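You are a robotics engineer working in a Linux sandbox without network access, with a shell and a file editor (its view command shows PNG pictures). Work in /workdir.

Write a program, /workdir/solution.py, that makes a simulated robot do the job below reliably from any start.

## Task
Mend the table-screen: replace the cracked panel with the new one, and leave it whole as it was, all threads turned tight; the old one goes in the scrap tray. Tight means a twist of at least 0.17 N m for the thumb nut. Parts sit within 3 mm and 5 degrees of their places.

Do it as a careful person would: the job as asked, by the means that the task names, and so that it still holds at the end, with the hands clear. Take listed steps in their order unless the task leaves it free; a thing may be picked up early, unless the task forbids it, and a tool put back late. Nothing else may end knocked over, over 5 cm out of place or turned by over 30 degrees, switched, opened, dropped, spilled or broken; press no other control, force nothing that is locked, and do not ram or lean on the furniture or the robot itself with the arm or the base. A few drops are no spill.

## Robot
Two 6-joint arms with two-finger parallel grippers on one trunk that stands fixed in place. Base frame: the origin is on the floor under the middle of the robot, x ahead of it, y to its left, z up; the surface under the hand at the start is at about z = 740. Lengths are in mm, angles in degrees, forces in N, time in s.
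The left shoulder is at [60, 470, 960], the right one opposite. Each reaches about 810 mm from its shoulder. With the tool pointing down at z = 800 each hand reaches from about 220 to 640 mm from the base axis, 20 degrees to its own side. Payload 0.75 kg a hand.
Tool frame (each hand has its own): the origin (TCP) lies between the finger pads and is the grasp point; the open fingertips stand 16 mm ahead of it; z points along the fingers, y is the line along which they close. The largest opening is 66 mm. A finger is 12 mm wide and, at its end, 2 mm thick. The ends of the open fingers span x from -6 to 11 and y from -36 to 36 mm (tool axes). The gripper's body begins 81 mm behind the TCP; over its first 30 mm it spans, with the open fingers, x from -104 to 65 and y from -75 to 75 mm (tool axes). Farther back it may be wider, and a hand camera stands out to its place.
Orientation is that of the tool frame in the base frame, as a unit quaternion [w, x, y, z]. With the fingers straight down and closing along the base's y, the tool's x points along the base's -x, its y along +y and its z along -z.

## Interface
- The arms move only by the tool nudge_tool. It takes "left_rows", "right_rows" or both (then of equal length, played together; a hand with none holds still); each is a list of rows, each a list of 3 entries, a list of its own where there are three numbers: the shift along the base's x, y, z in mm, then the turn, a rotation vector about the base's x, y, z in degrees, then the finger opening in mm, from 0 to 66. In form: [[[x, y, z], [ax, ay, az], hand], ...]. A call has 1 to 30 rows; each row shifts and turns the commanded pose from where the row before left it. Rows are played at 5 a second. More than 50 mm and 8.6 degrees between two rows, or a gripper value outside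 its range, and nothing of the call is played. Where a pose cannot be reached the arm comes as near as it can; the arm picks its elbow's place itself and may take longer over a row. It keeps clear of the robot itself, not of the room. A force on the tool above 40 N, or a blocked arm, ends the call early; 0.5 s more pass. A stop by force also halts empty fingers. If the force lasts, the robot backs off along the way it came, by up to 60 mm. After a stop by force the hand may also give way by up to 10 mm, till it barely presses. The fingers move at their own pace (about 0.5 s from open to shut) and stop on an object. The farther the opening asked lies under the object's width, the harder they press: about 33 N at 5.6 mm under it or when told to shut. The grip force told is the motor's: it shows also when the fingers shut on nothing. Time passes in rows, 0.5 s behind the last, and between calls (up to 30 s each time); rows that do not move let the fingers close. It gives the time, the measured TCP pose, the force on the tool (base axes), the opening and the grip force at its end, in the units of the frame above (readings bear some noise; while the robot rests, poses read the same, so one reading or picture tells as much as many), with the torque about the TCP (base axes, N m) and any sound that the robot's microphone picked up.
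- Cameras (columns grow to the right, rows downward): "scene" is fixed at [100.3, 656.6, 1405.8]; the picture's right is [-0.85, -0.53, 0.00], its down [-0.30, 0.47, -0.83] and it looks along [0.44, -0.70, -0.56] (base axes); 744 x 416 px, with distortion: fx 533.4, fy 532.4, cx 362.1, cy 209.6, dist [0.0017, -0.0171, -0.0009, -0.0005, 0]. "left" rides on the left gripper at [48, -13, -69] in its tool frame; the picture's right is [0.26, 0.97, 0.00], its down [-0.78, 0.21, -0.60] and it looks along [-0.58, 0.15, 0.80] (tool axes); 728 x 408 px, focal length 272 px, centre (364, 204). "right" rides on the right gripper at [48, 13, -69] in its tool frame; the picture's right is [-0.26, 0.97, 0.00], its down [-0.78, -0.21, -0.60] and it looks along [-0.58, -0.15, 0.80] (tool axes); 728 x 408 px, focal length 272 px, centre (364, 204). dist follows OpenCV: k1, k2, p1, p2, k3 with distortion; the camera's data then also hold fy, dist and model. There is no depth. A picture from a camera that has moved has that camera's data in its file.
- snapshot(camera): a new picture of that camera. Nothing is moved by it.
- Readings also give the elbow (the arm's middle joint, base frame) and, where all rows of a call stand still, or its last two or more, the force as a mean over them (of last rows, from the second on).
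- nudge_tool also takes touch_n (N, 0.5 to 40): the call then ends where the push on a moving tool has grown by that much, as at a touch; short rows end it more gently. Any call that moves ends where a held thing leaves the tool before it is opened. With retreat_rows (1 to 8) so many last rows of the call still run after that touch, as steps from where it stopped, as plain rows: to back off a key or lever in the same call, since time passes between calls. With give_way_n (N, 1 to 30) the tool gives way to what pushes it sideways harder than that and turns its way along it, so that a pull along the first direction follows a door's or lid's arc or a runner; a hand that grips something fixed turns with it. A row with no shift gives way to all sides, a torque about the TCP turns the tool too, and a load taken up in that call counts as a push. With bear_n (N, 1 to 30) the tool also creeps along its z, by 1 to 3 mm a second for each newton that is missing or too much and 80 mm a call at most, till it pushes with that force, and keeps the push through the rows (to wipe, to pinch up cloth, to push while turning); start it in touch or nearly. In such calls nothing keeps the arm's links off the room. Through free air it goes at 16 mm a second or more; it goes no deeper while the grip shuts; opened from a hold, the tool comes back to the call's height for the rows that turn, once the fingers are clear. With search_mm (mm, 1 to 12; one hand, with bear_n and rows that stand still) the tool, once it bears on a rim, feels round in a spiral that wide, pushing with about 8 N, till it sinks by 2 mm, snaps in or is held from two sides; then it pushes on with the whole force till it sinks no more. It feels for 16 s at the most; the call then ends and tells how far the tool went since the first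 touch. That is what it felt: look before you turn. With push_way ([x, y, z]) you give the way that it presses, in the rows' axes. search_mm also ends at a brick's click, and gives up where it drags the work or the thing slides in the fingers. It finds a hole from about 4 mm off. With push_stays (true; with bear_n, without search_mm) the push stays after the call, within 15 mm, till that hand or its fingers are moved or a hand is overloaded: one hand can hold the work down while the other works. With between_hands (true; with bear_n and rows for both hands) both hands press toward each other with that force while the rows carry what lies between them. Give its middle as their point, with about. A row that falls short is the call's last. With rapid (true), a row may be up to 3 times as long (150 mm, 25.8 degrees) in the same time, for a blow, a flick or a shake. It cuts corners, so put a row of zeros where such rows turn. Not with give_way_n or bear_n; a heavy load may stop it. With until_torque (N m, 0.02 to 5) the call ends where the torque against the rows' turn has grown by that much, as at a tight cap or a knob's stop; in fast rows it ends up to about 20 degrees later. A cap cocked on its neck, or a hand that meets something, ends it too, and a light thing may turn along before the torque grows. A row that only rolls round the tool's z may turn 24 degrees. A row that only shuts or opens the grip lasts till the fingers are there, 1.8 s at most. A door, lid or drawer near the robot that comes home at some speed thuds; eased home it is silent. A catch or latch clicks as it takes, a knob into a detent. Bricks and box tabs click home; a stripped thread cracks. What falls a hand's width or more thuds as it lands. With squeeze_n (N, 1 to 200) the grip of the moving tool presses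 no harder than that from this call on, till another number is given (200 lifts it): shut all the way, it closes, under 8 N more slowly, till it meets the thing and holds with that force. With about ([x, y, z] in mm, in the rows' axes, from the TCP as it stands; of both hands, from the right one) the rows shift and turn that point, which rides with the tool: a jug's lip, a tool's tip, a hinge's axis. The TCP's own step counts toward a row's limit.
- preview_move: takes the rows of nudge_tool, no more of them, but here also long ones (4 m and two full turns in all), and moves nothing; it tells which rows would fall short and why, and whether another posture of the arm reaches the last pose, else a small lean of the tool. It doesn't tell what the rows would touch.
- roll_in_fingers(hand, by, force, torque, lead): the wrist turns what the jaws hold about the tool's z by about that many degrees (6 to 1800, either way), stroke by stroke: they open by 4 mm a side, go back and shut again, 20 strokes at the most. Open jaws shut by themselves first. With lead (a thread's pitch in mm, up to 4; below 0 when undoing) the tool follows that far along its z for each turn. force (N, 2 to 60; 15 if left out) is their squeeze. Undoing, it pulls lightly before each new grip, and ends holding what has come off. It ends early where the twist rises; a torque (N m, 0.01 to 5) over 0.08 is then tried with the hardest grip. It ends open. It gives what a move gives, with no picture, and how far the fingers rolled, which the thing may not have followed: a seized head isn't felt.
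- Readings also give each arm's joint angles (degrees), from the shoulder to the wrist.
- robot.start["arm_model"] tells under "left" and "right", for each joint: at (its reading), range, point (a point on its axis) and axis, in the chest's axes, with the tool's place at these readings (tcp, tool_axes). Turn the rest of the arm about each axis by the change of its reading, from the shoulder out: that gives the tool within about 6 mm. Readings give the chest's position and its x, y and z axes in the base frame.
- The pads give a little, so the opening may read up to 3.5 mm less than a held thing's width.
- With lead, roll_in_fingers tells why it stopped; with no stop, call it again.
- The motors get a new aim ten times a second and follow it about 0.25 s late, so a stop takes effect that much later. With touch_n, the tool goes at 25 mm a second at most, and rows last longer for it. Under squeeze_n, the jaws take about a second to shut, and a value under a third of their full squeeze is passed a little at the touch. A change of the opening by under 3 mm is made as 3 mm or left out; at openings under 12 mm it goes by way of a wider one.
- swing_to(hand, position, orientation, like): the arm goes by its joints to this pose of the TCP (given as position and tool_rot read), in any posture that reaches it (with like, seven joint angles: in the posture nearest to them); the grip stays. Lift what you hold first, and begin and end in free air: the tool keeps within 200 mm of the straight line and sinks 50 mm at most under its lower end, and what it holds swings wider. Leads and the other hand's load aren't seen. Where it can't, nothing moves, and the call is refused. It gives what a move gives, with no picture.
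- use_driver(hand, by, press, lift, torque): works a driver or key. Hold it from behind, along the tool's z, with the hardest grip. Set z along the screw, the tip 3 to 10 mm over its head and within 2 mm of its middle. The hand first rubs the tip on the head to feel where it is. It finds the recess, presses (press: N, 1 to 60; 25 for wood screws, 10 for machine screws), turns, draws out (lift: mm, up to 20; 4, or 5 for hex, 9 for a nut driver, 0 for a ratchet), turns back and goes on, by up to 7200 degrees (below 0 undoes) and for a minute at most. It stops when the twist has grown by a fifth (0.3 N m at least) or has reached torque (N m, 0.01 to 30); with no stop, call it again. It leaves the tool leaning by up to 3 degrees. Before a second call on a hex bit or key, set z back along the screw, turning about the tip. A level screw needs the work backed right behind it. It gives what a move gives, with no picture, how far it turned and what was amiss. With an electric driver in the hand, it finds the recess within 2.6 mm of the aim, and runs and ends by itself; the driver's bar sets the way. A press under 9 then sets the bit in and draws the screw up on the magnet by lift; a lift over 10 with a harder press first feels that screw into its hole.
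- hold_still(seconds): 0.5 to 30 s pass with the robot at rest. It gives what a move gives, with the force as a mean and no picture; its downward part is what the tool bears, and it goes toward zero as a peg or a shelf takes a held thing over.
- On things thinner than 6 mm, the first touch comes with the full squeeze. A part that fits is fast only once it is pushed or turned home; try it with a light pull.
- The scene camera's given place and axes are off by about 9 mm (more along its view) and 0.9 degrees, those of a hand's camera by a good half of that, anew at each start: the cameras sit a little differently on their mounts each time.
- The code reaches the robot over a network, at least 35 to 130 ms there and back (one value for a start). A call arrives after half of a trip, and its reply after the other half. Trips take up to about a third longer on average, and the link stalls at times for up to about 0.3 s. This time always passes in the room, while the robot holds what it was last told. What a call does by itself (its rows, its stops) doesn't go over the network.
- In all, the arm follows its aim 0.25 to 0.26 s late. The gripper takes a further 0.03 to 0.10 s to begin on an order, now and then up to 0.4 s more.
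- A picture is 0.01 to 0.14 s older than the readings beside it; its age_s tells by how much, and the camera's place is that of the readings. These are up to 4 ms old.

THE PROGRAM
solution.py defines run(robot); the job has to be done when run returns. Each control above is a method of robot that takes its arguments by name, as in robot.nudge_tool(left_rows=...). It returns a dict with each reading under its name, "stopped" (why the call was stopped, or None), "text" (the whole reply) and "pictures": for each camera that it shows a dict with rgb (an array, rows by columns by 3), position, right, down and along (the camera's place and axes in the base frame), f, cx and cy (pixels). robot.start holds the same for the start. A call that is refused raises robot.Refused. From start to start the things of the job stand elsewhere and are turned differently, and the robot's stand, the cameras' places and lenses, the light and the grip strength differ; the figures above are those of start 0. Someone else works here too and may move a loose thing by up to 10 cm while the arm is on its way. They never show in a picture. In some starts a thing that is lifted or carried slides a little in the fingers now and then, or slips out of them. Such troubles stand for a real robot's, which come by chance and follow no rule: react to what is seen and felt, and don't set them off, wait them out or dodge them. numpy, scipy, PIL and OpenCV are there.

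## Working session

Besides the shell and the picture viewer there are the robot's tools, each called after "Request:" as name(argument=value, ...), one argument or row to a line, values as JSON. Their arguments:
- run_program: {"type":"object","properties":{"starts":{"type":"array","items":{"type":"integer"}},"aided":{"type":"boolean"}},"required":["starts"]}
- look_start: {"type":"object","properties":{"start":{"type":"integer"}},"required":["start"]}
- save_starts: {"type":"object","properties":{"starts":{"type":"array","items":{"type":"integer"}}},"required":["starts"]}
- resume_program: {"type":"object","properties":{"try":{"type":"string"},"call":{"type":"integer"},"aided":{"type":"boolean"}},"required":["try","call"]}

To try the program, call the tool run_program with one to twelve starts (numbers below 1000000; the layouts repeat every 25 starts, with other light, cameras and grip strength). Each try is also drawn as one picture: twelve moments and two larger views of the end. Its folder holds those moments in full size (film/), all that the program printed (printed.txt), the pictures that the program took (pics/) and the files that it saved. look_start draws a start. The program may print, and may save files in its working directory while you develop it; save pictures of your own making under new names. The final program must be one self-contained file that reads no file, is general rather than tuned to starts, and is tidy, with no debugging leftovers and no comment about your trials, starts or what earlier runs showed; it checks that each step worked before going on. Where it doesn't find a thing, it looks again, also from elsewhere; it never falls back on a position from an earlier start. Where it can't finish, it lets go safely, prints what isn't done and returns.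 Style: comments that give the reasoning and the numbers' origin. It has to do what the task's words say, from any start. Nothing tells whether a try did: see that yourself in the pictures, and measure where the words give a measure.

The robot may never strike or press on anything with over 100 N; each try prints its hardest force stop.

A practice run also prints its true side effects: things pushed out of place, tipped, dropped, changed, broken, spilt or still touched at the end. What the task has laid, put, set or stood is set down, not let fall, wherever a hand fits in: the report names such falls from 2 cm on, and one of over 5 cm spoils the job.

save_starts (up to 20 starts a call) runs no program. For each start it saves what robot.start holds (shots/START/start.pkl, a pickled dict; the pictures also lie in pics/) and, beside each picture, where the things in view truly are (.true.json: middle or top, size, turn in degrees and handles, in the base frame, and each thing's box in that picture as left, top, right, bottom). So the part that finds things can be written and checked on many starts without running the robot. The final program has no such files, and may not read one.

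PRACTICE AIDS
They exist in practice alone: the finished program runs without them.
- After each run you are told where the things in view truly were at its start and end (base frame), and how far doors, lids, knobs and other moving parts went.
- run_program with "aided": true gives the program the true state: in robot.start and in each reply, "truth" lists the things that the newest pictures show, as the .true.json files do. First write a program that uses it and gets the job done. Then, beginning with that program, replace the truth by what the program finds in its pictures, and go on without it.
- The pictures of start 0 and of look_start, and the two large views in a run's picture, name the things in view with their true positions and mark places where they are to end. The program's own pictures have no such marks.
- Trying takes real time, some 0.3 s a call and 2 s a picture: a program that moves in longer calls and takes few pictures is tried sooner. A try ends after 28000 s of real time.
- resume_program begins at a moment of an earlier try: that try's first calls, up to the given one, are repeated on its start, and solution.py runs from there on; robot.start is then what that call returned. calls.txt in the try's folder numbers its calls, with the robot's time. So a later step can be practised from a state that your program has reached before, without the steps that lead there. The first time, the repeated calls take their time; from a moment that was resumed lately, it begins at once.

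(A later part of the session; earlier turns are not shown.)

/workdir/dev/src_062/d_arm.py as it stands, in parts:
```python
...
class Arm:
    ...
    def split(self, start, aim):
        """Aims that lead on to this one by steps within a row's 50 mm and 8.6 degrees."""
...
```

Request:
run_program(
  starts=[428,429,433,435,436,438,440,441,442,443,444,446],
)

```text
start 428: the program ran to its end; ended at 1503 s after 668 calls; force stops 0; side effects: none; picture: runs/062_start428/film.png
truly, at the start (base frame, mm): new panel middle [341.0, 151.0, 807.0], turned 12.0 degrees; crest rail middle [440.0, -55.0, 894.0], turned -90.0 degrees; thumb nut middle [440.0, 33.0, 899.0], turned -90.0 degrees; thumb nut middle [440.0, -143.0, 899.0], turned -90.0 degrees; cracked panel middle [440.0, -55.0, 819.0], turned -90.0 degrees; scrap tray top [369.0, -302.0, 744.0], turned -91.0 degrees; slotted holder middle [341.0, 151.0, 755.0], turned 12.0 degrees; scrap tray middle [369.0, -302.0, 755.0], turned -91.0 degrees; table screen stand middle [440.0, -55.0, 822.0], turned -90.0 degrees; table screen leaflet middle [614.0, 15.0, 873.0], turned -90.0 degrees
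truly, at the end (base frame, mm): new panel middle [429.0, -40.0, 819.0], turned -93.0 degrees; crest rail middle [429.0, -39.0, 894.0], turned 87.0 degrees; thumb nut middle [433.0, 49.0, 899.0], turned 71.0 degrees; thumb nut middle [424.0, -127.0, 899.0], turned 121.0 degrees; cracked panel middle [366.0, -279.0, 747.0], turned -1.0 degrees; scrap tray top [369.0, -302.0, 744.0], turned -91.0 degrees; scrap tray middle [369.0, -302.0, 755.0], turned -91.0 degrees; red t-shirt middle [383.0, 450.0, 770.0], its own corners (two of the hem, then the upper outer ends) [[306.0, 471.0, 742.0], [372.0, 421.0, 745.0], [371.0, 364.0, 741.0], [328.0, 539.0, 741.0]], the middle of its top edge [481.0, 425.0, 749.0], 18% lying open; slotted holder middle [341.0, 151.0, 755.0], turned 12.0 degrees
Trouble: the rail has slid, and its seat is out of reach
Trouble: the left arm was stopped in row 7 (left hand): the held thing left the tool; the commanded pose is now the measured one
The screen is mended.

start 429: the program ran to its end; ended at 1263 s after 629 calls; force stops 0; side effects: none; picture: runs/062_start429/film.png
truly, at the start (base frame, mm): new panel middle [405.0, 278.0, 807.0], turned -1.0 degrees; crest rail middle [490.0, 95.0, 894.0], turned -90.0 degrees; thumb nut middle [490.0, 183.0, 899.0], turned -90.0 degrees; thumb nut middle [490.0, 7.0, 899.0], turned -90.0 degrees; cracked panel middle [490.0, 95.0, 819.0], turned -90.0 degrees; scrap tray top [421.0, -129.0, 744.0], turned -89.0 degrees; slotted holder middle [405.0, 278.0, 755.0], turned -1.0 degrees; table screen stand middle [490.0, 95.0, 822.0], turned -90.0 degrees; table screen leaflet middle [682.0, 194.0, 873.0], turned -97.0 degrees; scrap tray middle [421.0, -129.0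, 755.0], turned -89.0 degrees; red t-shirt middle [433.0, 600.0, 770.0], its own corners (two of the hem, then the upper outer ends) [[356.0, 621.0, 742.0], [422.0, 571.0, 745.0], [421.0, 514.0, 741.0], [378.0, 689.0, 741.0]], the middle of its top edge [532.0, 575.0, 749.0], 18% lying open
truly, at the end (base frame, mm): new panel middle [491.0, 90.0, 819.0], turned -91.0 degrees; crest rail middle [491.0, 91.0, 894.0], turned -91.0 degrees; thumb nut middle [492.0, 179.0, 899.0], turned 80.0 degrees; cracked panel middle [422.0, -107.0, 747.0], turned 1.0 degrees; scrap tray top [421.0, -129.0, 744.0], turned -89.0 degrees; slotted holder middle [405.0, 278.0, 755.0], turned -1.0 degrees; scrap tray middle [421.0, -129.0, 755.0], turned -89.0 degrees
The screen is mended.

start 433: the program ran to its end; ended at 1391 s after 676 calls; force stops 0; side effects: none; picture: runs/062_start433/film.png
truly, at the start (base frame, mm): new panel middle [377.0, 275.0, 807.0], turned 4.0 degrees; crest rail middle [440.0, 95.0, 894.0], turned -90.0 degrees; thumb nut middle [440.0, 183.0, 899.0], turned -90.0 degrees; thumb nut middle [440.0, 7.0, 899.0], turned -90.0 degrees; cracked panel middle [440.0, 95.0, 819.0], turned -90.0 degrees; scrap tray top [425.0, -142.0, 744.0], turned -93.0 degrees; scrap tray middle [425.0, -142.0, 755.0], turned -93.0 degrees; table screen stand middle [440.0, 95.0, 822.0], turned -90.0 degrees; slotted holder middle [377.0, 275.0, 755.0], turned 4.0 degrees; table screen leaflet middle [614.0, 193.0, 873.0], turned -93.0 degrees
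truly, at the end (base frame, mm): new panel middle [438.0, 96.0, 819.0], turned -89.0 degrees; crest rail middle [437.0, 96.0, 894.0], turned -89.0 degrees; thumb nut middle [436.0, 183.0, 899.0], turned -103.0 degrees; thumb nut middle [439.0, 8.0, 899.0], turned 156.0 degrees; cracked panel middle [426.0, -120.0, 747.0], turned -3.0 degrees; scrap tray top [426.0, -142.0, 744.0], turned -93.0 degrees; slotted holder middle [377.0, 276.0, 755.0], turned 4.0 degrees; scrap tray middle [426.0, -142.0, 755.0], turned -93.0 degrees; red t-shirt middle [383.0, 600.0, 770.0], its own corners (two of the hem, then the upper outer ends) [[306.0, 621.0, 742.0], [372.0, 571.0, 745.0], [371.0, 514.0, 741.0], [328.0, 689.0, 741.0]], the middle of its top edge [482.0, 575.0, 749.0], 18% lying open; table screen stand middle [438.0, 95.0, 822.0], turned -89.0 degrees
The screen is mended.

start 435: the program ran to its end; ended at 1230 s after 590 calls; force stops 0; side effects: none; picture: runs/062_start435/film.png
truly, at the start (base frame, mm): new panel middle [409.0, 220.0, 807.0], turned -13.0 degrees; crest rail middle [440.0, -5.0, 894.0], turned -90.0 degrees; thumb nut middle [440.0, 83.0, 899.0], turned -90.0 degrees; thumb nut middle [440.0, -93.0, 899.0], turned -90.0 degrees; cracked panel middle [440.0, -5.0, 819.0], turned -90.0 degrees; scrap tray top [386.0, -234.0, 744.0], turned -96.0 degrees; table screen stand middle [440.0, -5.0, 822.0], turned -90.0 degrees; slotted holder middle [409.0, 220.0, 755.0], turned -13.0 degrees; table screen leaflet middle [610.0, 94.0, 873.0], turned -87.0 degrees; scrap tray middle [386.0, -234.0, 755.0], turned -96.0 degrees
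truly, at the end (base frame, mm): new panel middle [436.0, -8.0, 819.0], turned -92.0 degrees; crest rail middle [437.0, -7.0, 894.0], turned -92.0 degrees; thumb nut middle [439.0, 81.0, 899.0], turned 136.0 degrees; cracked panel middle [388.0, -212.0, 747.0], turned -6.0 degrees; scrap tray middle [386.0, -234.0, 755.0], turned -96.0 degrees; red t-shirt middle [383.0, 500.0, 770.0], its own corners (two of the hem, then the upper outer ends) [[306.0, 521.0, 742.0], [372.0, 471.0, 745.0], [371.0, 414.0, 741.0], [328.0, 589.0, 741.0]], the middle of its top edge [482.0, 475.0, 749.0], 18% lying open; slotted holder middle [409.0, 220.0, 755.0], turned -13.0 degrees
The screen is mended.

start 436: the program ran to its end; ended at 1290 s after 607 calls; force stops 0; side effects: none; picture: runs/062_start436/film.png
truly, at the start (base frame, mm): new panel middle [393.0, 316.0, 807.0], turned 5.0 degrees; crest rail middle [440.0, 145.0, 894.0], turned -90.0 degrees; thumb nut middle [440.0, 233.0, 899.0], turned -90.0 degrees; thumb nut middle [440.0, 57.0, 899.0], turned -90.0 degrees; cracked panel middle [440.0, 145.0, 819.0], turned -90.0 degrees; scrap tray top [391.0, -90.0, 744.0], turned -96.0 degrees; scrap tray middle [391.0, -90.0, 755.0], turned -96.0 degrees; table screen stand middle [440.0, 145.0, 822.0], turned -90.0 degrees; slotted holder middle [393.0, 316.0, 755.0], turned 5.0 degrees
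truly, at the end (base frame, mm): new panel middle [435.0, 144.0, 819.0], turned -89.0 degrees; crest rail middle [435.0, 145.0, 894.0], turned -89.0 degrees; thumb nut middle [433.0, 233.0, 899.0], turned 125.0 degrees; thumb nut middle [437.0, 57.0, 899.0], turned 16.0 degrees; cracked panel middle [399.0, -69.0, 747.0], turned 174.0 degrees; scrap tray top [391.0, -90.0, 744.0], turned -96.0 degrees; slotted holder middle [393.0, 316.0, 755.0], turned 5.0 degrees; table screen stand middle [435.0, 145.0, 822.0], turned -89.0 degrees; scrap tray middle [391.0, -90.0, 755.0], turned -96.0 degrees
The screen is mended.

start 438: the program ran to its end; ended at 1294 s after 627 calls; force stops 0; side effects: none; picture: runs/062_start438/film.png
truly, at the start (base frame, mm): new panel middle [353.0, 156.0, 807.0], turned -16.0 degrees; crest rail middle [440.0, -55.0, 894.0], turned -90.0 degrees; thumb nut middle [440.0, 33.0, 899.0], turned -90.0 degrees; thumb nut middle [440.0, -143.0, 899.0], turned -90.0 degrees; cracked panel middle [440.0, -55.0, 819.0], turned -90.0 degrees; scrap tray top [417.0, -283.0, 744.0], turned -82.0 degrees; slotted holder middle [353.0, 156.0, 755.0], turned -16.0 degrees; table screen stand middle [440.0, -55.0, 822.0], turned -90.0 degrees; table screen leaflet middle [612.0, 88.0, 873.0], turned -87.0 degrees; scrap tray middle [417.0, -283.0, 755.0], turned -82.0 degrees; red t-shirt middle [383.0, 450.0, 770.0], its own corners (two of the hem, then the upper outer ends) [[306.0, 471.0, 742.0], [372.0, 421.0, 745.0], [371.0, 364.0, 741.0], [328.0, 539.0, 741.0]], the middle of its top edge [482.0, 425.0, 749.0], 18% lying open
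truly, at the end (base frame, mm): new panel middle [433.0, -56.0, 819.0], turned -90.0 degrees; crest rail middle [433.0, -56.0, 894.0], turned -90.0 degrees; thumb nut middle [432.0, 32.0, 899.0], turned 166.0 degrees; thumb nut middle [433.0, -144.0, 899.0], turned 73.0 degrees; cracked panel middle [418.0, -260.0, 747.0], turned 8.0 degrees; scrap tray top [417.0, -283.0, 744.0], turned -82.0 degrees; red t-shirt middle [383.0, 450.0, 770.0], its own corners (two of the hem, then the upper outer ends) [[306.0, 471.0, 742.0], [372.0, 421.0, 745.0], [371.0, 364.0, 741.0], [328.0, 539.0, 741.0]], the middle of its top edge [482.0, 425.0, 749.0], 18% lying open; scrap tray middle [417.0, -283.0, 755.0], turned -82.0 degrees; slotted holder middle [353.0, 156.0, 755.0], turned -16.0 degrees
The screen is mended.

start 440: the program ran to its end; ended at 1190 s after 528 calls; force stops 0; side effects: none; picture: runs/062_start440/film.png
truly, at the start (base frame, mm): new panel middle [364.0, 183.0, 807.0], turned 7.0 degrees; crest rail middle [440.0, -5.0, 894.0], turned -90.0 degrees; thumb nut middle [440.0, 83.0, 899.0], turned -90.0 degrees; thumb nut middle [440.0, -93.0, 899.0], turned -90.0 degrees; cracked panel middle [440.0, -5.0, 819.0], turned -90.0 degrees; scrap tray top [369.0, -227.0, 744.0], turned -92.0 degrees; slotted holder middle [364.0, 183.0, 755.0], turned 7.0 degrees; scrap tray middle [369.0, -227.0, 755.0], turned -92.0 degrees; table screen stand middle [440.0, -5.0, 822.0], turned -90.0 degrees; table screen leaflet middle [633.0, 71.0, 873.0], turned -95.0 degrees
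truly, at the end (base frame, mm): new panel middle [440.0, -11.0, 819.0], turned -91.0 degrees; crest rail middle [441.0, -11.0, 894.0], turned -91.0 degrees; thumb nut middle [443.0, 78.0, 899.0], turned 140.0 degrees; thumb nut middle [439.0, -98.0, 899.0], turned 140.0 degrees; cracked panel middle [374.0, -205.0, 747.0], turned -2.0 degrees; scrap tray top [369.0, -227.0, 744.0], turned -92.0 degrees; scrap tray middle [369.0, -227.0, 755.0], turned -92.0 degrees; slotted holder middle [364.0, 183.0, 755.0], turned 7.0 degrees
The screen is mended.

start 441: the program ran to its end; ended at 1143 s after 547 calls; force stops 0; side effects: none; picture: runs/062_start441/film.png
truly, at the start (base frame, mm): new panel middle [374.0, 177.0, 807.0], turned -30.0 degrees; crest rail middle [440.0, -5.0, 894.0], turned -90.0 degrees; thumb nut middle [440.0, 83.0, 899.0], turned -90.0 degrees; thumb nut middle [440.0, -93.0, 899.0], turned -90.0 degrees; cracked panel middle [440.0, -5.0, 819.0], turned -90.0 degrees; scrap tray top [462.0, -238.0, 744.0], turned -82.0 degrees; scrap tray middle [462.0, -238.0, 755.0], turned -82.0 degrees; slotted holder middle [374.0, 177.0, 755.0], turned -30.0 degrees; table screen stand middle [440.0, -5.0, 822.0], turned -90.0 degrees; table screen leaflet middle [620.0, 100.0, 873.0], turned -87.0 degrees
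truly, at the end (base frame, mm): new panel middle [445.0, -4.0, 819.0], turned -89.0 degrees; crest rail middle [444.0, -3.0, 894.0], turned -89.0 degrees; thumb nut middle [442.0, 85.0, 899.0], turned 122.0 degrees; thumb nut middle [446.0, -91.0, 899.0], turned -33.0 degrees; cracked panel middle [462.0, -215.0, 747.0], turned -172.0 degrees; scrap tray top [462.0, -237.0, 744.0], turned -82.0 degrees; slotted holder middle [374.0, 177.0, 755.0], turned -30.0 degrees; scrap tray middle [462.0, -237.0, 755.0], turned -82.0 degrees
The screen is mended.

start 442: the program ran to its end; ended at 1298 s after 633 calls; force stops 0; side effects: none; picture: runs/062_start442/film.png
truly, at the start (base frame, mm): new panel middle [414.0, 284.0, 807.0], turned 26.0 degrees; crest rail middle [490.0, 95.0, 894.0], turned -90.0 degrees; thumb nut middle [490.0, 183.0, 899.0], turned -90.0 degrees; thumb nut middle [490.0, 7.0, 899.0], turned -90.0 degrees; cracked panel middle [490.0, 95.0, 819.0], turned -90.0 degrees; scrap tray top [452.0, -145.0, 744.0], turned -92.0 degrees; scrap tray middle [452.0, -145.0, 755.0], turned -92.0 degrees; table screen stand middle [490.0, 95.0, 822.0], turned -90.0 degrees; slotted holder middle [414.0, 284.0, 755.0], turned 26.0 degrees; table screen leaflet middle [680.0, 224.0, 873.0], turned -85.0 degrees
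truly, at the end (base frame, mm): new panel middle [486.0, 100.0, 819.0], turned -89.0 degrees; crest rail middle [486.0, 101.0, 894.0], turned -89.0 degrees; thumb nut middle [483.0, 189.0, 899.0], turned 146.0 degrees; thumb nut middle [487.0, 13.0, 899.0], turned 59.0 degrees; cracked panel middle [453.0, -126.0, 747.0], turned -1.0 degrees; scrap tray top [452.0, -148.0, 744.0], turned -91.0 degrees; slotted holder middle [414.0, 284.0, 755.0], turned 26.0 degrees; scrap tray middle [452.0, -148.0, 755.0], turned -91.0 degrees
The screen is mended.

start 443: the program ran to its end; ended at 1370 s after 635 calls; force stops 0; side effects: none; picture: runs/062_start443/film.png
truly, at the start (base frame, mm): new panel middle [413.0, 291.0, 807.0], turned 30.0 degrees; crest rail middle [440.0, 95.0, 894.0], turned -90.0 degrees; thumb nut middle [440.0, 183.0, 899.0], turned -90.0 degrees; thumb nut middle [440.0, 7.0, 899.0], turned -90.0 degrees; cracked panel middle [440.0, 95.0, 819.0], turned -90.0 degrees; scrap tray top [400.0, -133.0, 744.0], turned -95.0 degrees; slotted holder middle [413.0, 291.0, 755.0], turned 30.0 degrees; scrap tray middle [400.0, -133.0, 755.0], turned -95.0 degrees; table screen stand middle [440.0, 95.0, 822.0], turned -90.0 degrees; table screen leaflet middle [604.0, 238.0, 873.0], turned -90.0 degrees
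truly, at the end (base frame, mm): new panel middle [441.0, 95.0, 819.0], turned -89.0 degrees; crest rail middle [441.0, 96.0, 894.0], turned -89.0 degrees; thumb nut middle [440.0, 184.0, 899.0], turned -117.0 degrees; thumb nut middle [442.0, 8.0, 899.0], turned -108.0 degrees; cracked panel middle [399.0, -110.0, 747.0], turned -5.0 degrees; scrap tray top [400.0, -133.0, 744.0], turned -95.0 degrees; slotted holder middle [413.0, 291.0, 755.0], turned 30.0 degrees; scrap tray middle [400.0, -133.0, 755.0], turned -95.0 degrees; red t-shirt middle [383.0, 600.0, 770.0], its own corners (two of the hem, then the upper outer ends) [[306.0, 621.0, 742.0], [372.0, 571.0, 745.0], [371.0, 514.0, 741.0], [328.0, 689.0, 741.0]], the middle of its top edge [481.0, 575.0, 749.0], 18% lying open; table screen stand middle [441.0, 96.0, 822.0], turned -89.0 degrees
Trouble: the left arm was stopped in row 6 (left hand): the held thing left the tool; the commanded pose is now the measured one
The screen is mended.

start 444: the program ran to its end; ended at 1463 s after 688 calls; force stops 0; side effects: none; picture: runs/062_start444/film.png
truly, at the start (base frame, mm): new panel middle [384.0, 290.0, 807.0], turned -20.0 degrees; crest rail middle [440.0, 95.0, 894.0], turned -90.0 degrees; thumb nut middle [440.0, 183.0, 899.0], turned -90.0 degrees; thumb nut middle [440.0, 7.0, 899.0], turned -90.0 degrees; cracked panel middle [440.0, 95.0, 819.0], turned -90.0 degrees; scrap tray top [440.0, -129.0, 744.0], turned -89.0 degrees; slotted holder middle [384.0, 290.0, 755.0], turned -20.0 degrees; table screen stand middle [440.0, 95.0, 822.0], turned -90.0 degrees; table screen leaflet middle [638.0, 199.0, 873.0], turned -91.0 degrees; scrap tray middle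 [440.0, -129.0, 755.0], turned -89.0 degrees
truly, at the end (base frame, mm): new panel middle [443.0, 91.0, 819.0], turned -89.0 degrees; crest rail middle [443.0, 90.0, 894.0], turned -89.0 degrees; thumb nut middle [441.0, 179.0, 899.0], turned 43.0 degrees; thumb nut middle [445.0, 3.0, 899.0], turned 71.0 degrees; cracked panel middle [447.0, -107.0, 747.0], turned -179.0 degrees; scrap tray top [440.0, -129.0, 744.0], turned -89.0 degrees; slotted holder middle [384.0, 290.0, 755.0], turned -20.0 degrees; red t-shirt middle [383.0, 600.0, 770.0], its own corners (two of the hem, then the upper outer ends) [[306.0, 621.0, 742.0], [372.0, 571.0, 745.0], [371.0, 514.0, 741.0], [328.0, 689.0, 741.0]], the middle of its top edge [481.0, 575.0, 749.0], 18% lying open; table screen stand middle [443.0, 91.0, 822.0], turned -89.0 degrees; scrap tray middle [440.0, -129.0, 755.0], turned -89.0 degrees
The screen is mended.

start 446: the program ran to its end; ended at 1353 s after 642 calls; force stops 0; side effects: none; picture: runs/062_start446/film.png
truly, at the start (base frame, mm): new panel middle [448.0, 322.0, 807.0], turned -33.0 degrees; crest rail middle [490.0, 95.0, 894.0], turned -90.0 degrees; thumb nut middle [490.0, 183.0, 899.0], turned -90.0 degrees; thumb nut middle [490.0, 7.0, 899.0], turned -90.0 degrees; cracked panel middle [490.0, 95.0, 819.0], turned -90.0 degrees; scrap tray top [492.0, -119.0, 744.0], turned -91.0 degrees; scrap tray middle [492.0, -119.0, 755.0], turned -91.0 degrees; table screen stand middle [490.0, 95.0, 822.0], turned -90.0 degrees; slotted holder middle [448.0, 322.0, 755.0], turned -33.0 degrees
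truly, at the end (base frame, mm): new panel middle [498.0, 93.0, 819.0], turned -90.0 degrees; crest rail middle [498.0, 93.0, 894.0], turned -91.0 degrees; thumb nut middle [498.0, 181.0, 899.0], turned 173.0 degrees; thumb nut middle [496.0, 5.0, 899.0], turned 156.0 degrees; cracked panel middle [495.0, -97.0, 747.0], turned 179.0 degrees; scrap tray top [492.0, -119.0, 744.0], turned -91.0 degrees; slotted holder middle [448.0, 322.0, 755.0], turned -33.0 degrees
Trouble: the fingers shut to 12.0 mm on the cracked panel
The screen is mended.
```

View /workdir/runs/062_start429/film.png

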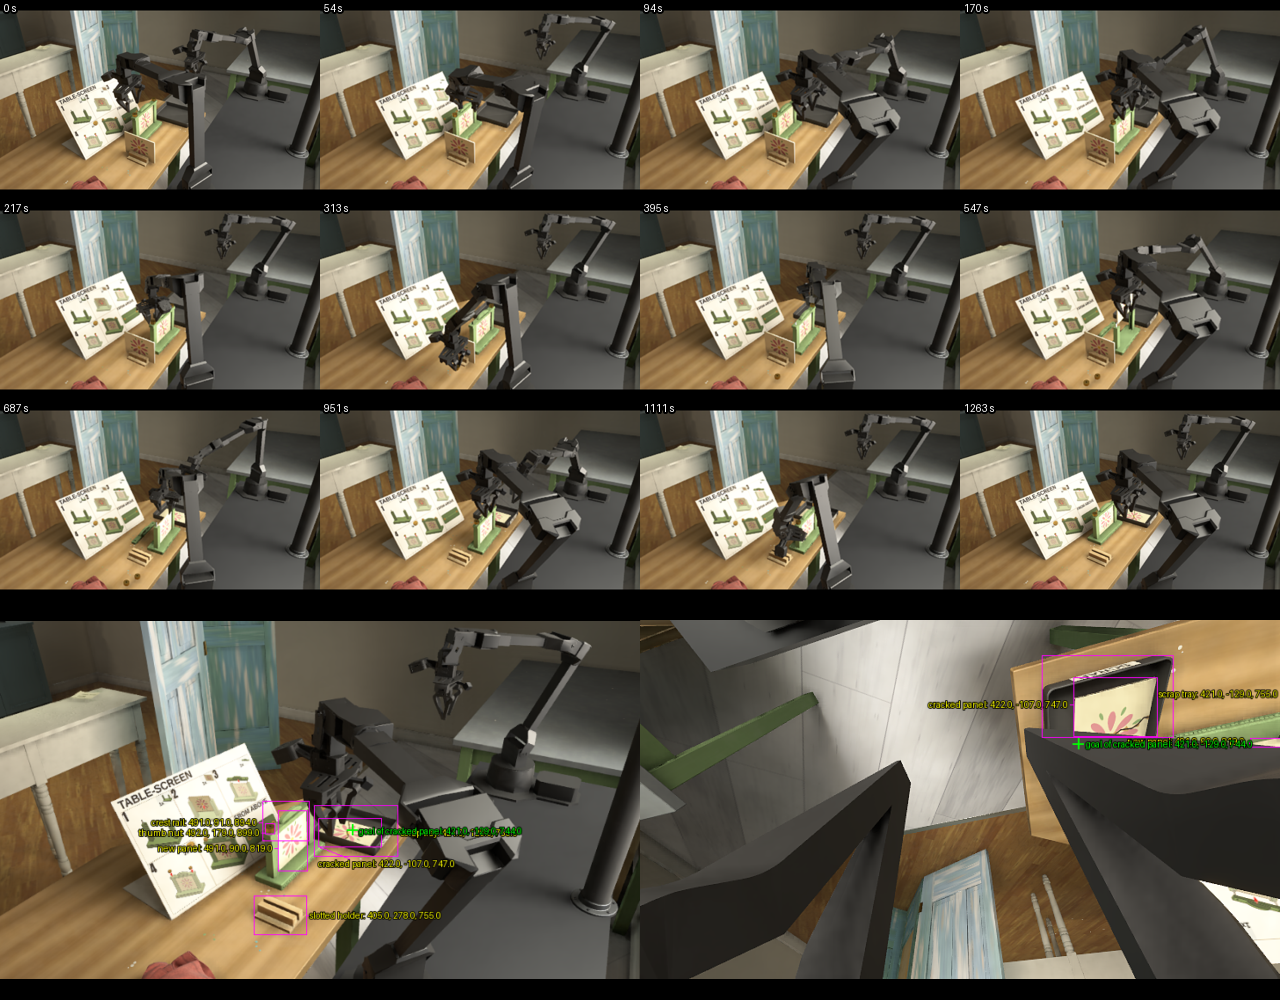

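View /workdir/runs/062_start435/film.png

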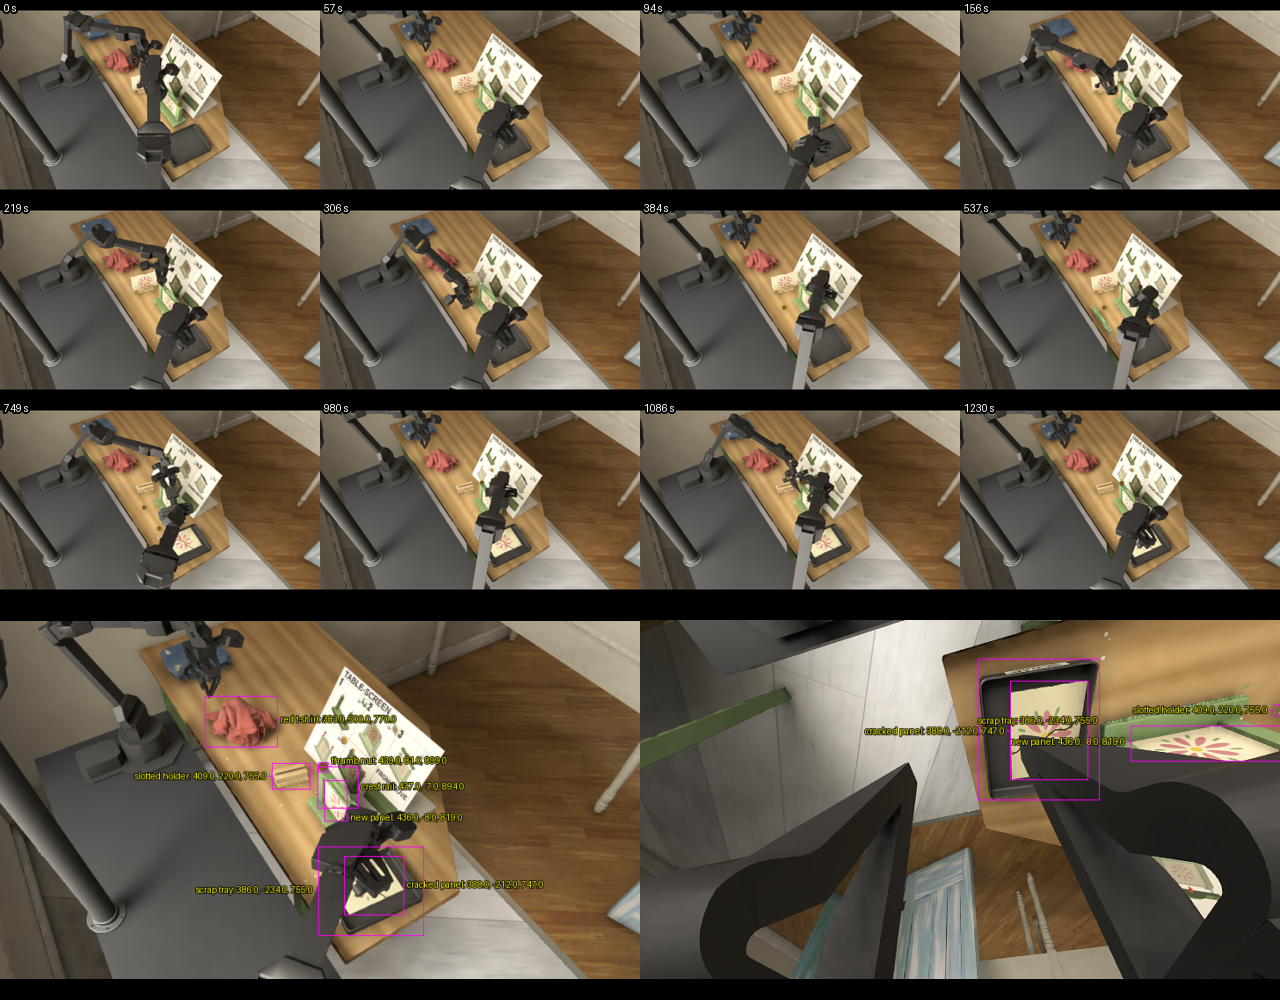

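```bash
cd /workdir; cat dev/pics.py; for s in 428 429 435 443 446; do echo == $s; ls runs/062_start$s; ls runs/062_start$s/pics | grep png | tail -4; ls runs/062_start$s/film; grep -v "nudge_tool$\|snapshot$\|swing_to$" runs/062_start$s/calls.txt | head; done
```

```text
import cv2,numpy as np,sys
d=sys.argv[1]; import glob
ims=[]
for n in sys.argv[2:]:
    f=glob.glob(f'{d}/pics/{int(n):03d}_*.png')[0]; im=cv2.imread(f); cv2.putText(im,f.split('/')[-1],(4,400),0,.6,(0,255,255),1); ims.append(im)
if len(ims)%2: ims.append(ims[0]*0)
cv2.imwrite('/tmp/g.png',np.vstack([np.hstack(ims[i:i+2]) for i in range(0,len(ims),2)]))
== 428
calls.txt
film
film.png
pics
printed.txt
solution.py
657_left.png
691_left.png
718_left.png
723_right.png
00_0s.png
01_50s.png
02_106s.png
03_161s.png
04_234s.png
05_329s.png
06_513s.png
07_712s.png
08_936s.png
09_1103s.png
10_1289s.png
11_1503s.png
== 429
calls.txt
film
film.png
pics
printed.txt
solution.py
670_right.png
672_right.png
674_right.png
679_right.png
00_0s.png
01_54s.png
02_94s.png
03_170s.png
04_217s.png
05_313s.png
06_395s.png
07_547s.png
08_687s.png
09_951s.png
10_1111s.png
11_1263s.png
== 435
calls.txt
film
film.png
pics
printed.txt
solution.py
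580_left.png
610_left.png
636_left.png
641_right.png
00_0s.png
01_57s.png
02_94s.png
03_156s.png
04_219s.png
05_306s.png
06_384s.png
07_537s.png
08_749s.png
09_980s.png
10_1086s.png
11_1230s.png
== 443
calls.txt
film
film.png
pics
printed.txt
solution.py
672_right.png
679_right.png
681_right.png
686_right.png
00_0s.png
01_56s.png
02_109s.png
03_173s.png
04_245s.png
05_330s.png
06_455s.png
07_563s.png
08_789s.png
09_1097s.png
10_1218s.png
11_1370s.png
== 446
calls.txt
film
film.png
pics
printed.txt
solution.py
685_right.png
687_right.png
689_right.png
695_right.png
00_0s.png
01_53s.png
02_111s.png
03_158s.png
04_226s.png
05_327s.png
06_458s.png
07_639s.png
08_883s.png
09_1035s.png
10_1212s.png
11_1353s.png
```

```bash
cd /workdir; python3 - <<'E'
import cv2,numpy as np,glob
fs=['runs/062_start429/pics/670_right.png','runs/062_start429/pics/679_right.png']+sorted(glob.glob('runs/062_start435/pics/*.png'))[-4:]
ims=[]
for f in fs:
    im=cv2.imread(f); cv2.putText(im,f[9:].replace('/pics',''),(4,400),0,.6,(0,255,255),1); ims.append(im)
cv2.imwrite('/tmp/g.png',np.vstack([np.hstack(ims[i:i+2]) for i in range(0,len(ims),2)]))
E
ls runs/062_start429/pics | grep png | tail -14; ls runs/062_start435/pics | grep png | tail -12
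```

```text
575_right.png
579_right.png
587_right.png
594_right.png
626_right.png
651_right.png
656_left.png
659_right.png
662_right.png
668_right.png
670_right.png
672_right.png
674_right.png
679_right.png
491_right.png
523_right.png
548_right.png
553_left.png
556_right.png
559_right.png
566_left.png
572_left.png
580_left.png
610_left.png
636_left.png
641_right.png
```

View /tmp/g.png

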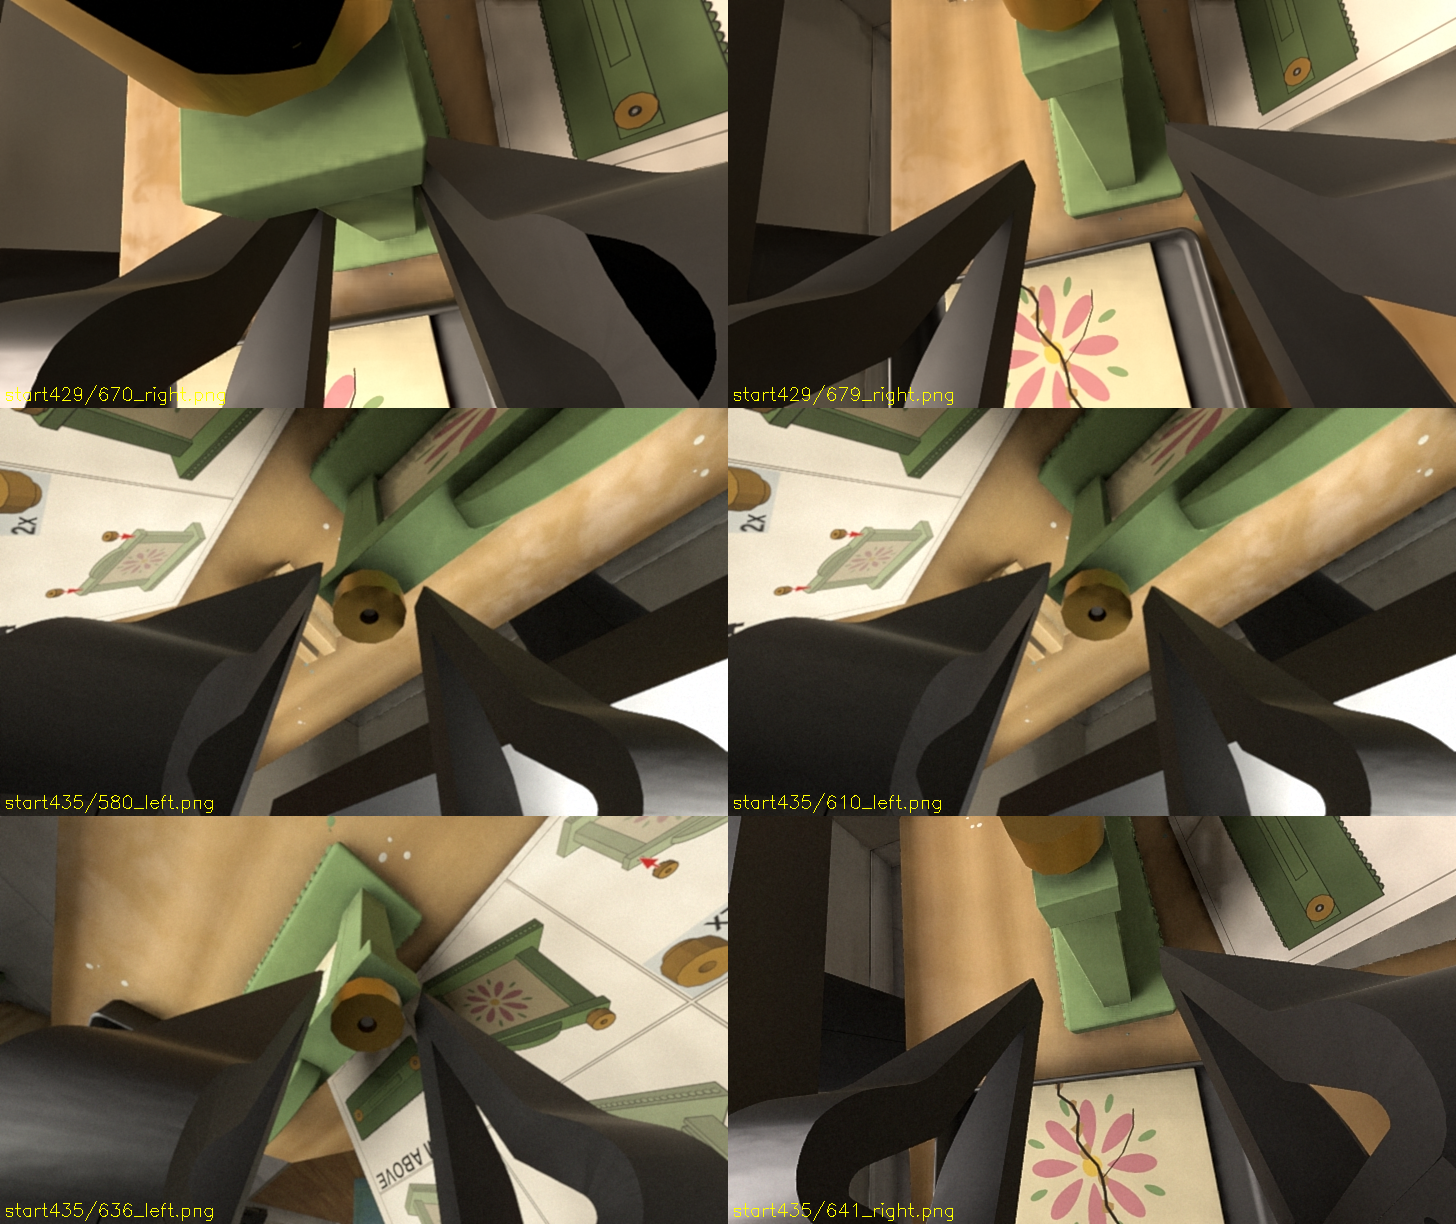

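View /workdir/runs/062_start428/film.png

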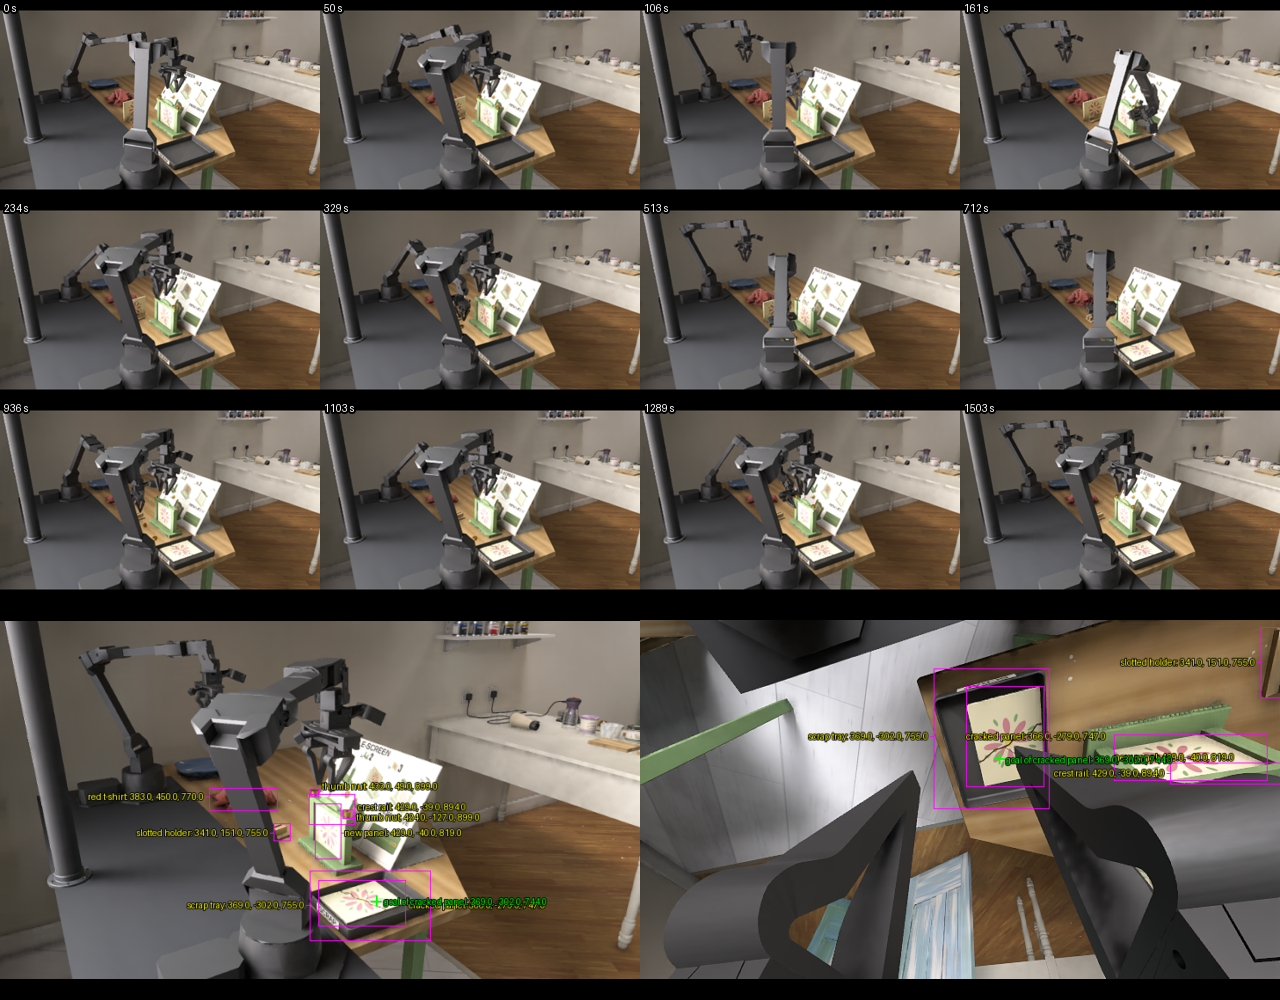

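View /workdir/runs/062_start443/film.png

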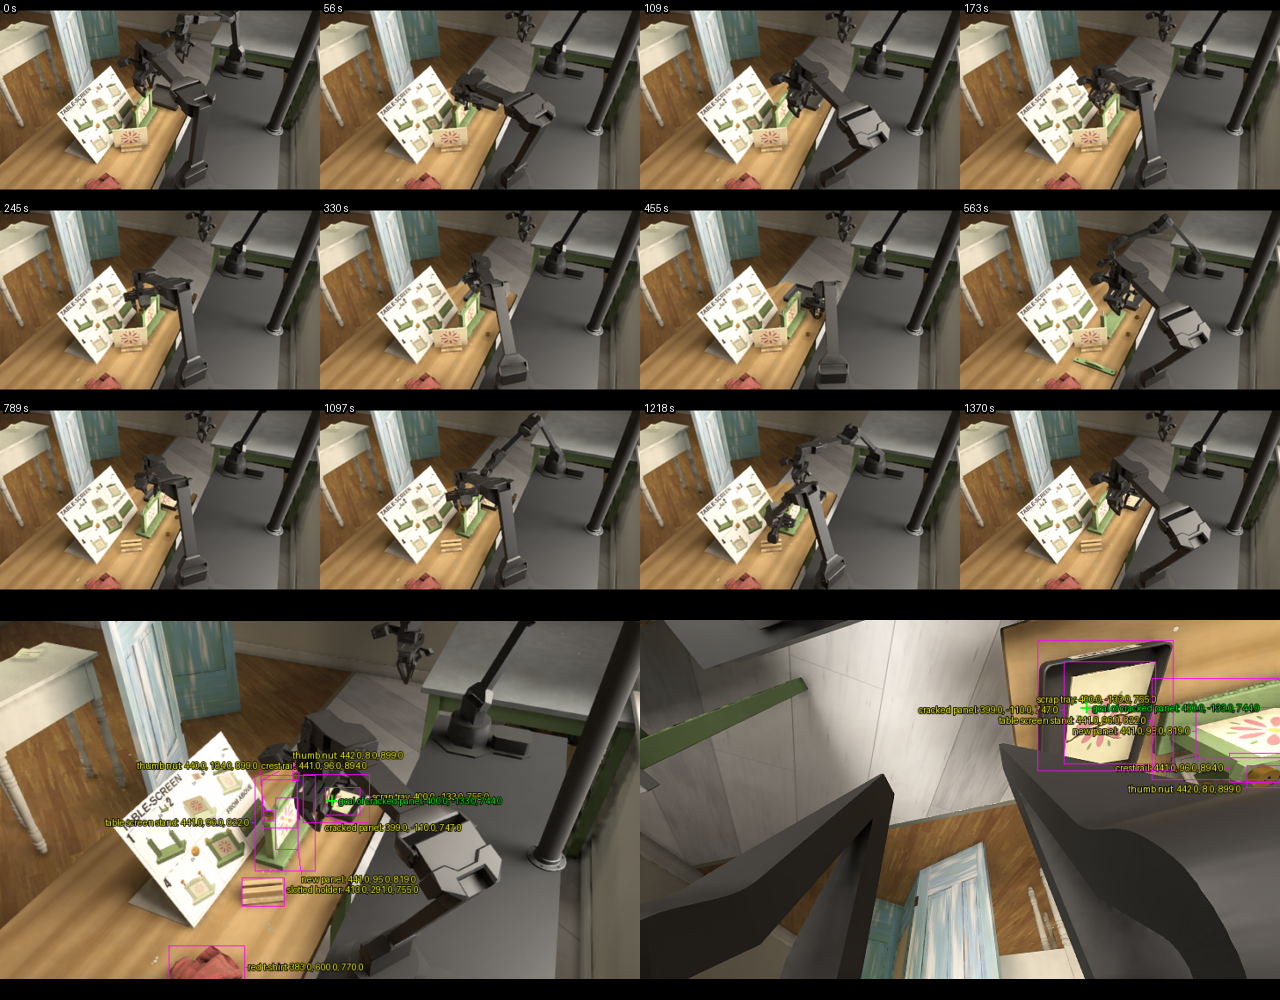

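View /workdir/runs/062_start446/film.png

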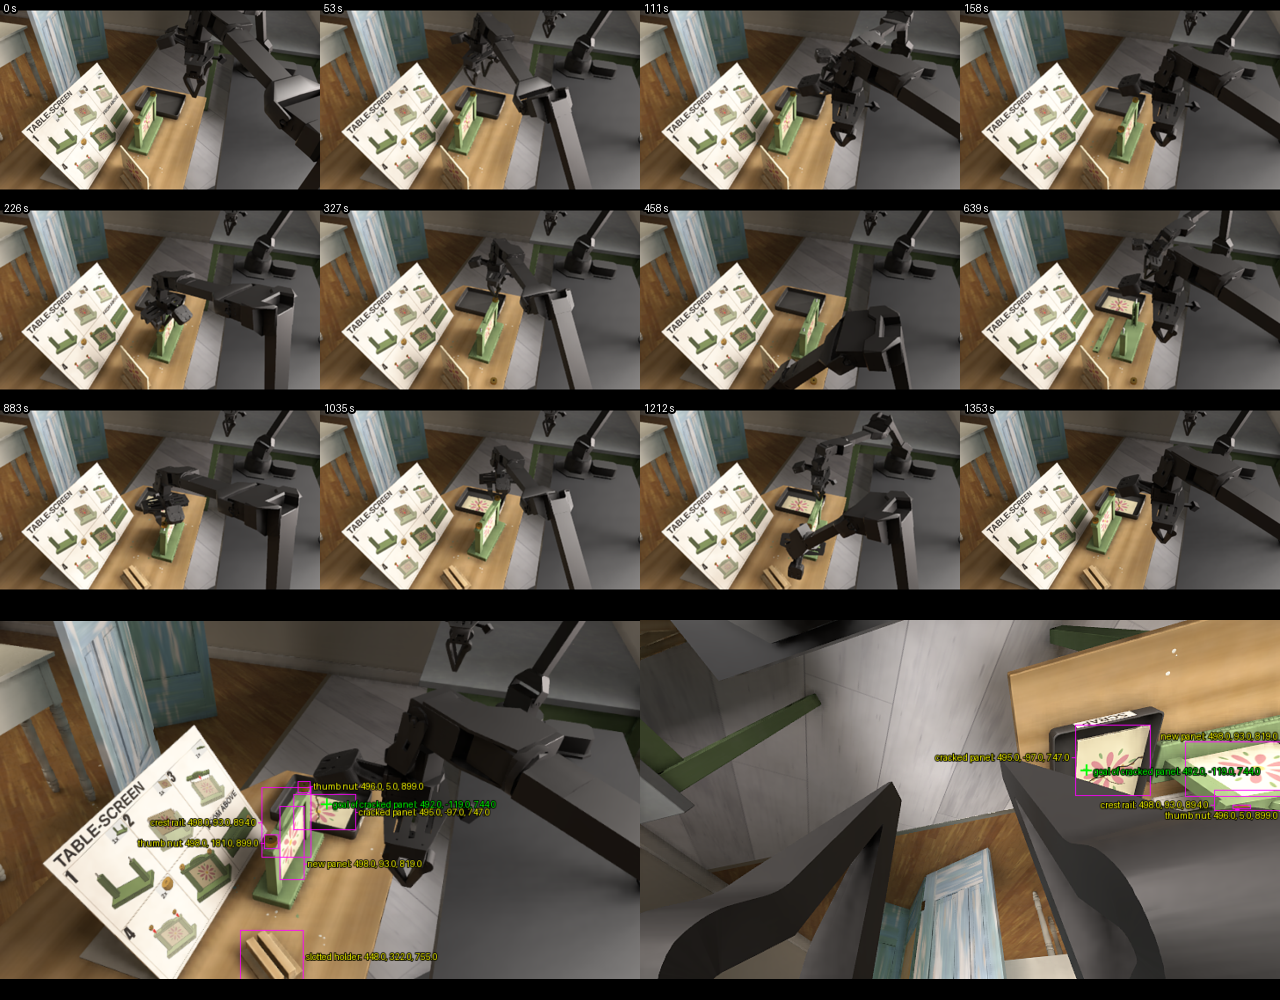

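```bash
cd /workdir; cat > /tmp/cs.py <<'E'
import cv2,numpy as np,glob,sys
d,a,b,out=sys.argv[1],int(sys.argv[2]),int(sys.argv[3]),sys.argv[4]
fs=[f for f in sorted(glob.glob(d+'/pics/*.png')) if a<=int(f.split('/')[-1][:3])<=b]
ims=[]
for f in fs[:42]:
    im=cv2.resize(cv2.imread(f),(260,146),interpolation=cv2.INTER_AREA); cv2.putText(im,f.split('/')[-1][:5],(2,140),0,.5,(0,255,255),1); ims.append(im)
while len(ims)%6: ims.append(ims[0]*0)
cv2.imwrite(out,np.vstack([np.hstack(ims[i:i+6]) for i in range(0,len(ims),6)])); print(len(fs))
E
python3 /tmp/cs.py runs/062_start428 330 520 /tmp/a.png; python3 /tmp/cs.py runs/062_start443 330 560 /tmp/b.png; python3 /tmp/cs.py runs/062_start446 240 320 /tmp/c.png
```

```text
47
47
15
```

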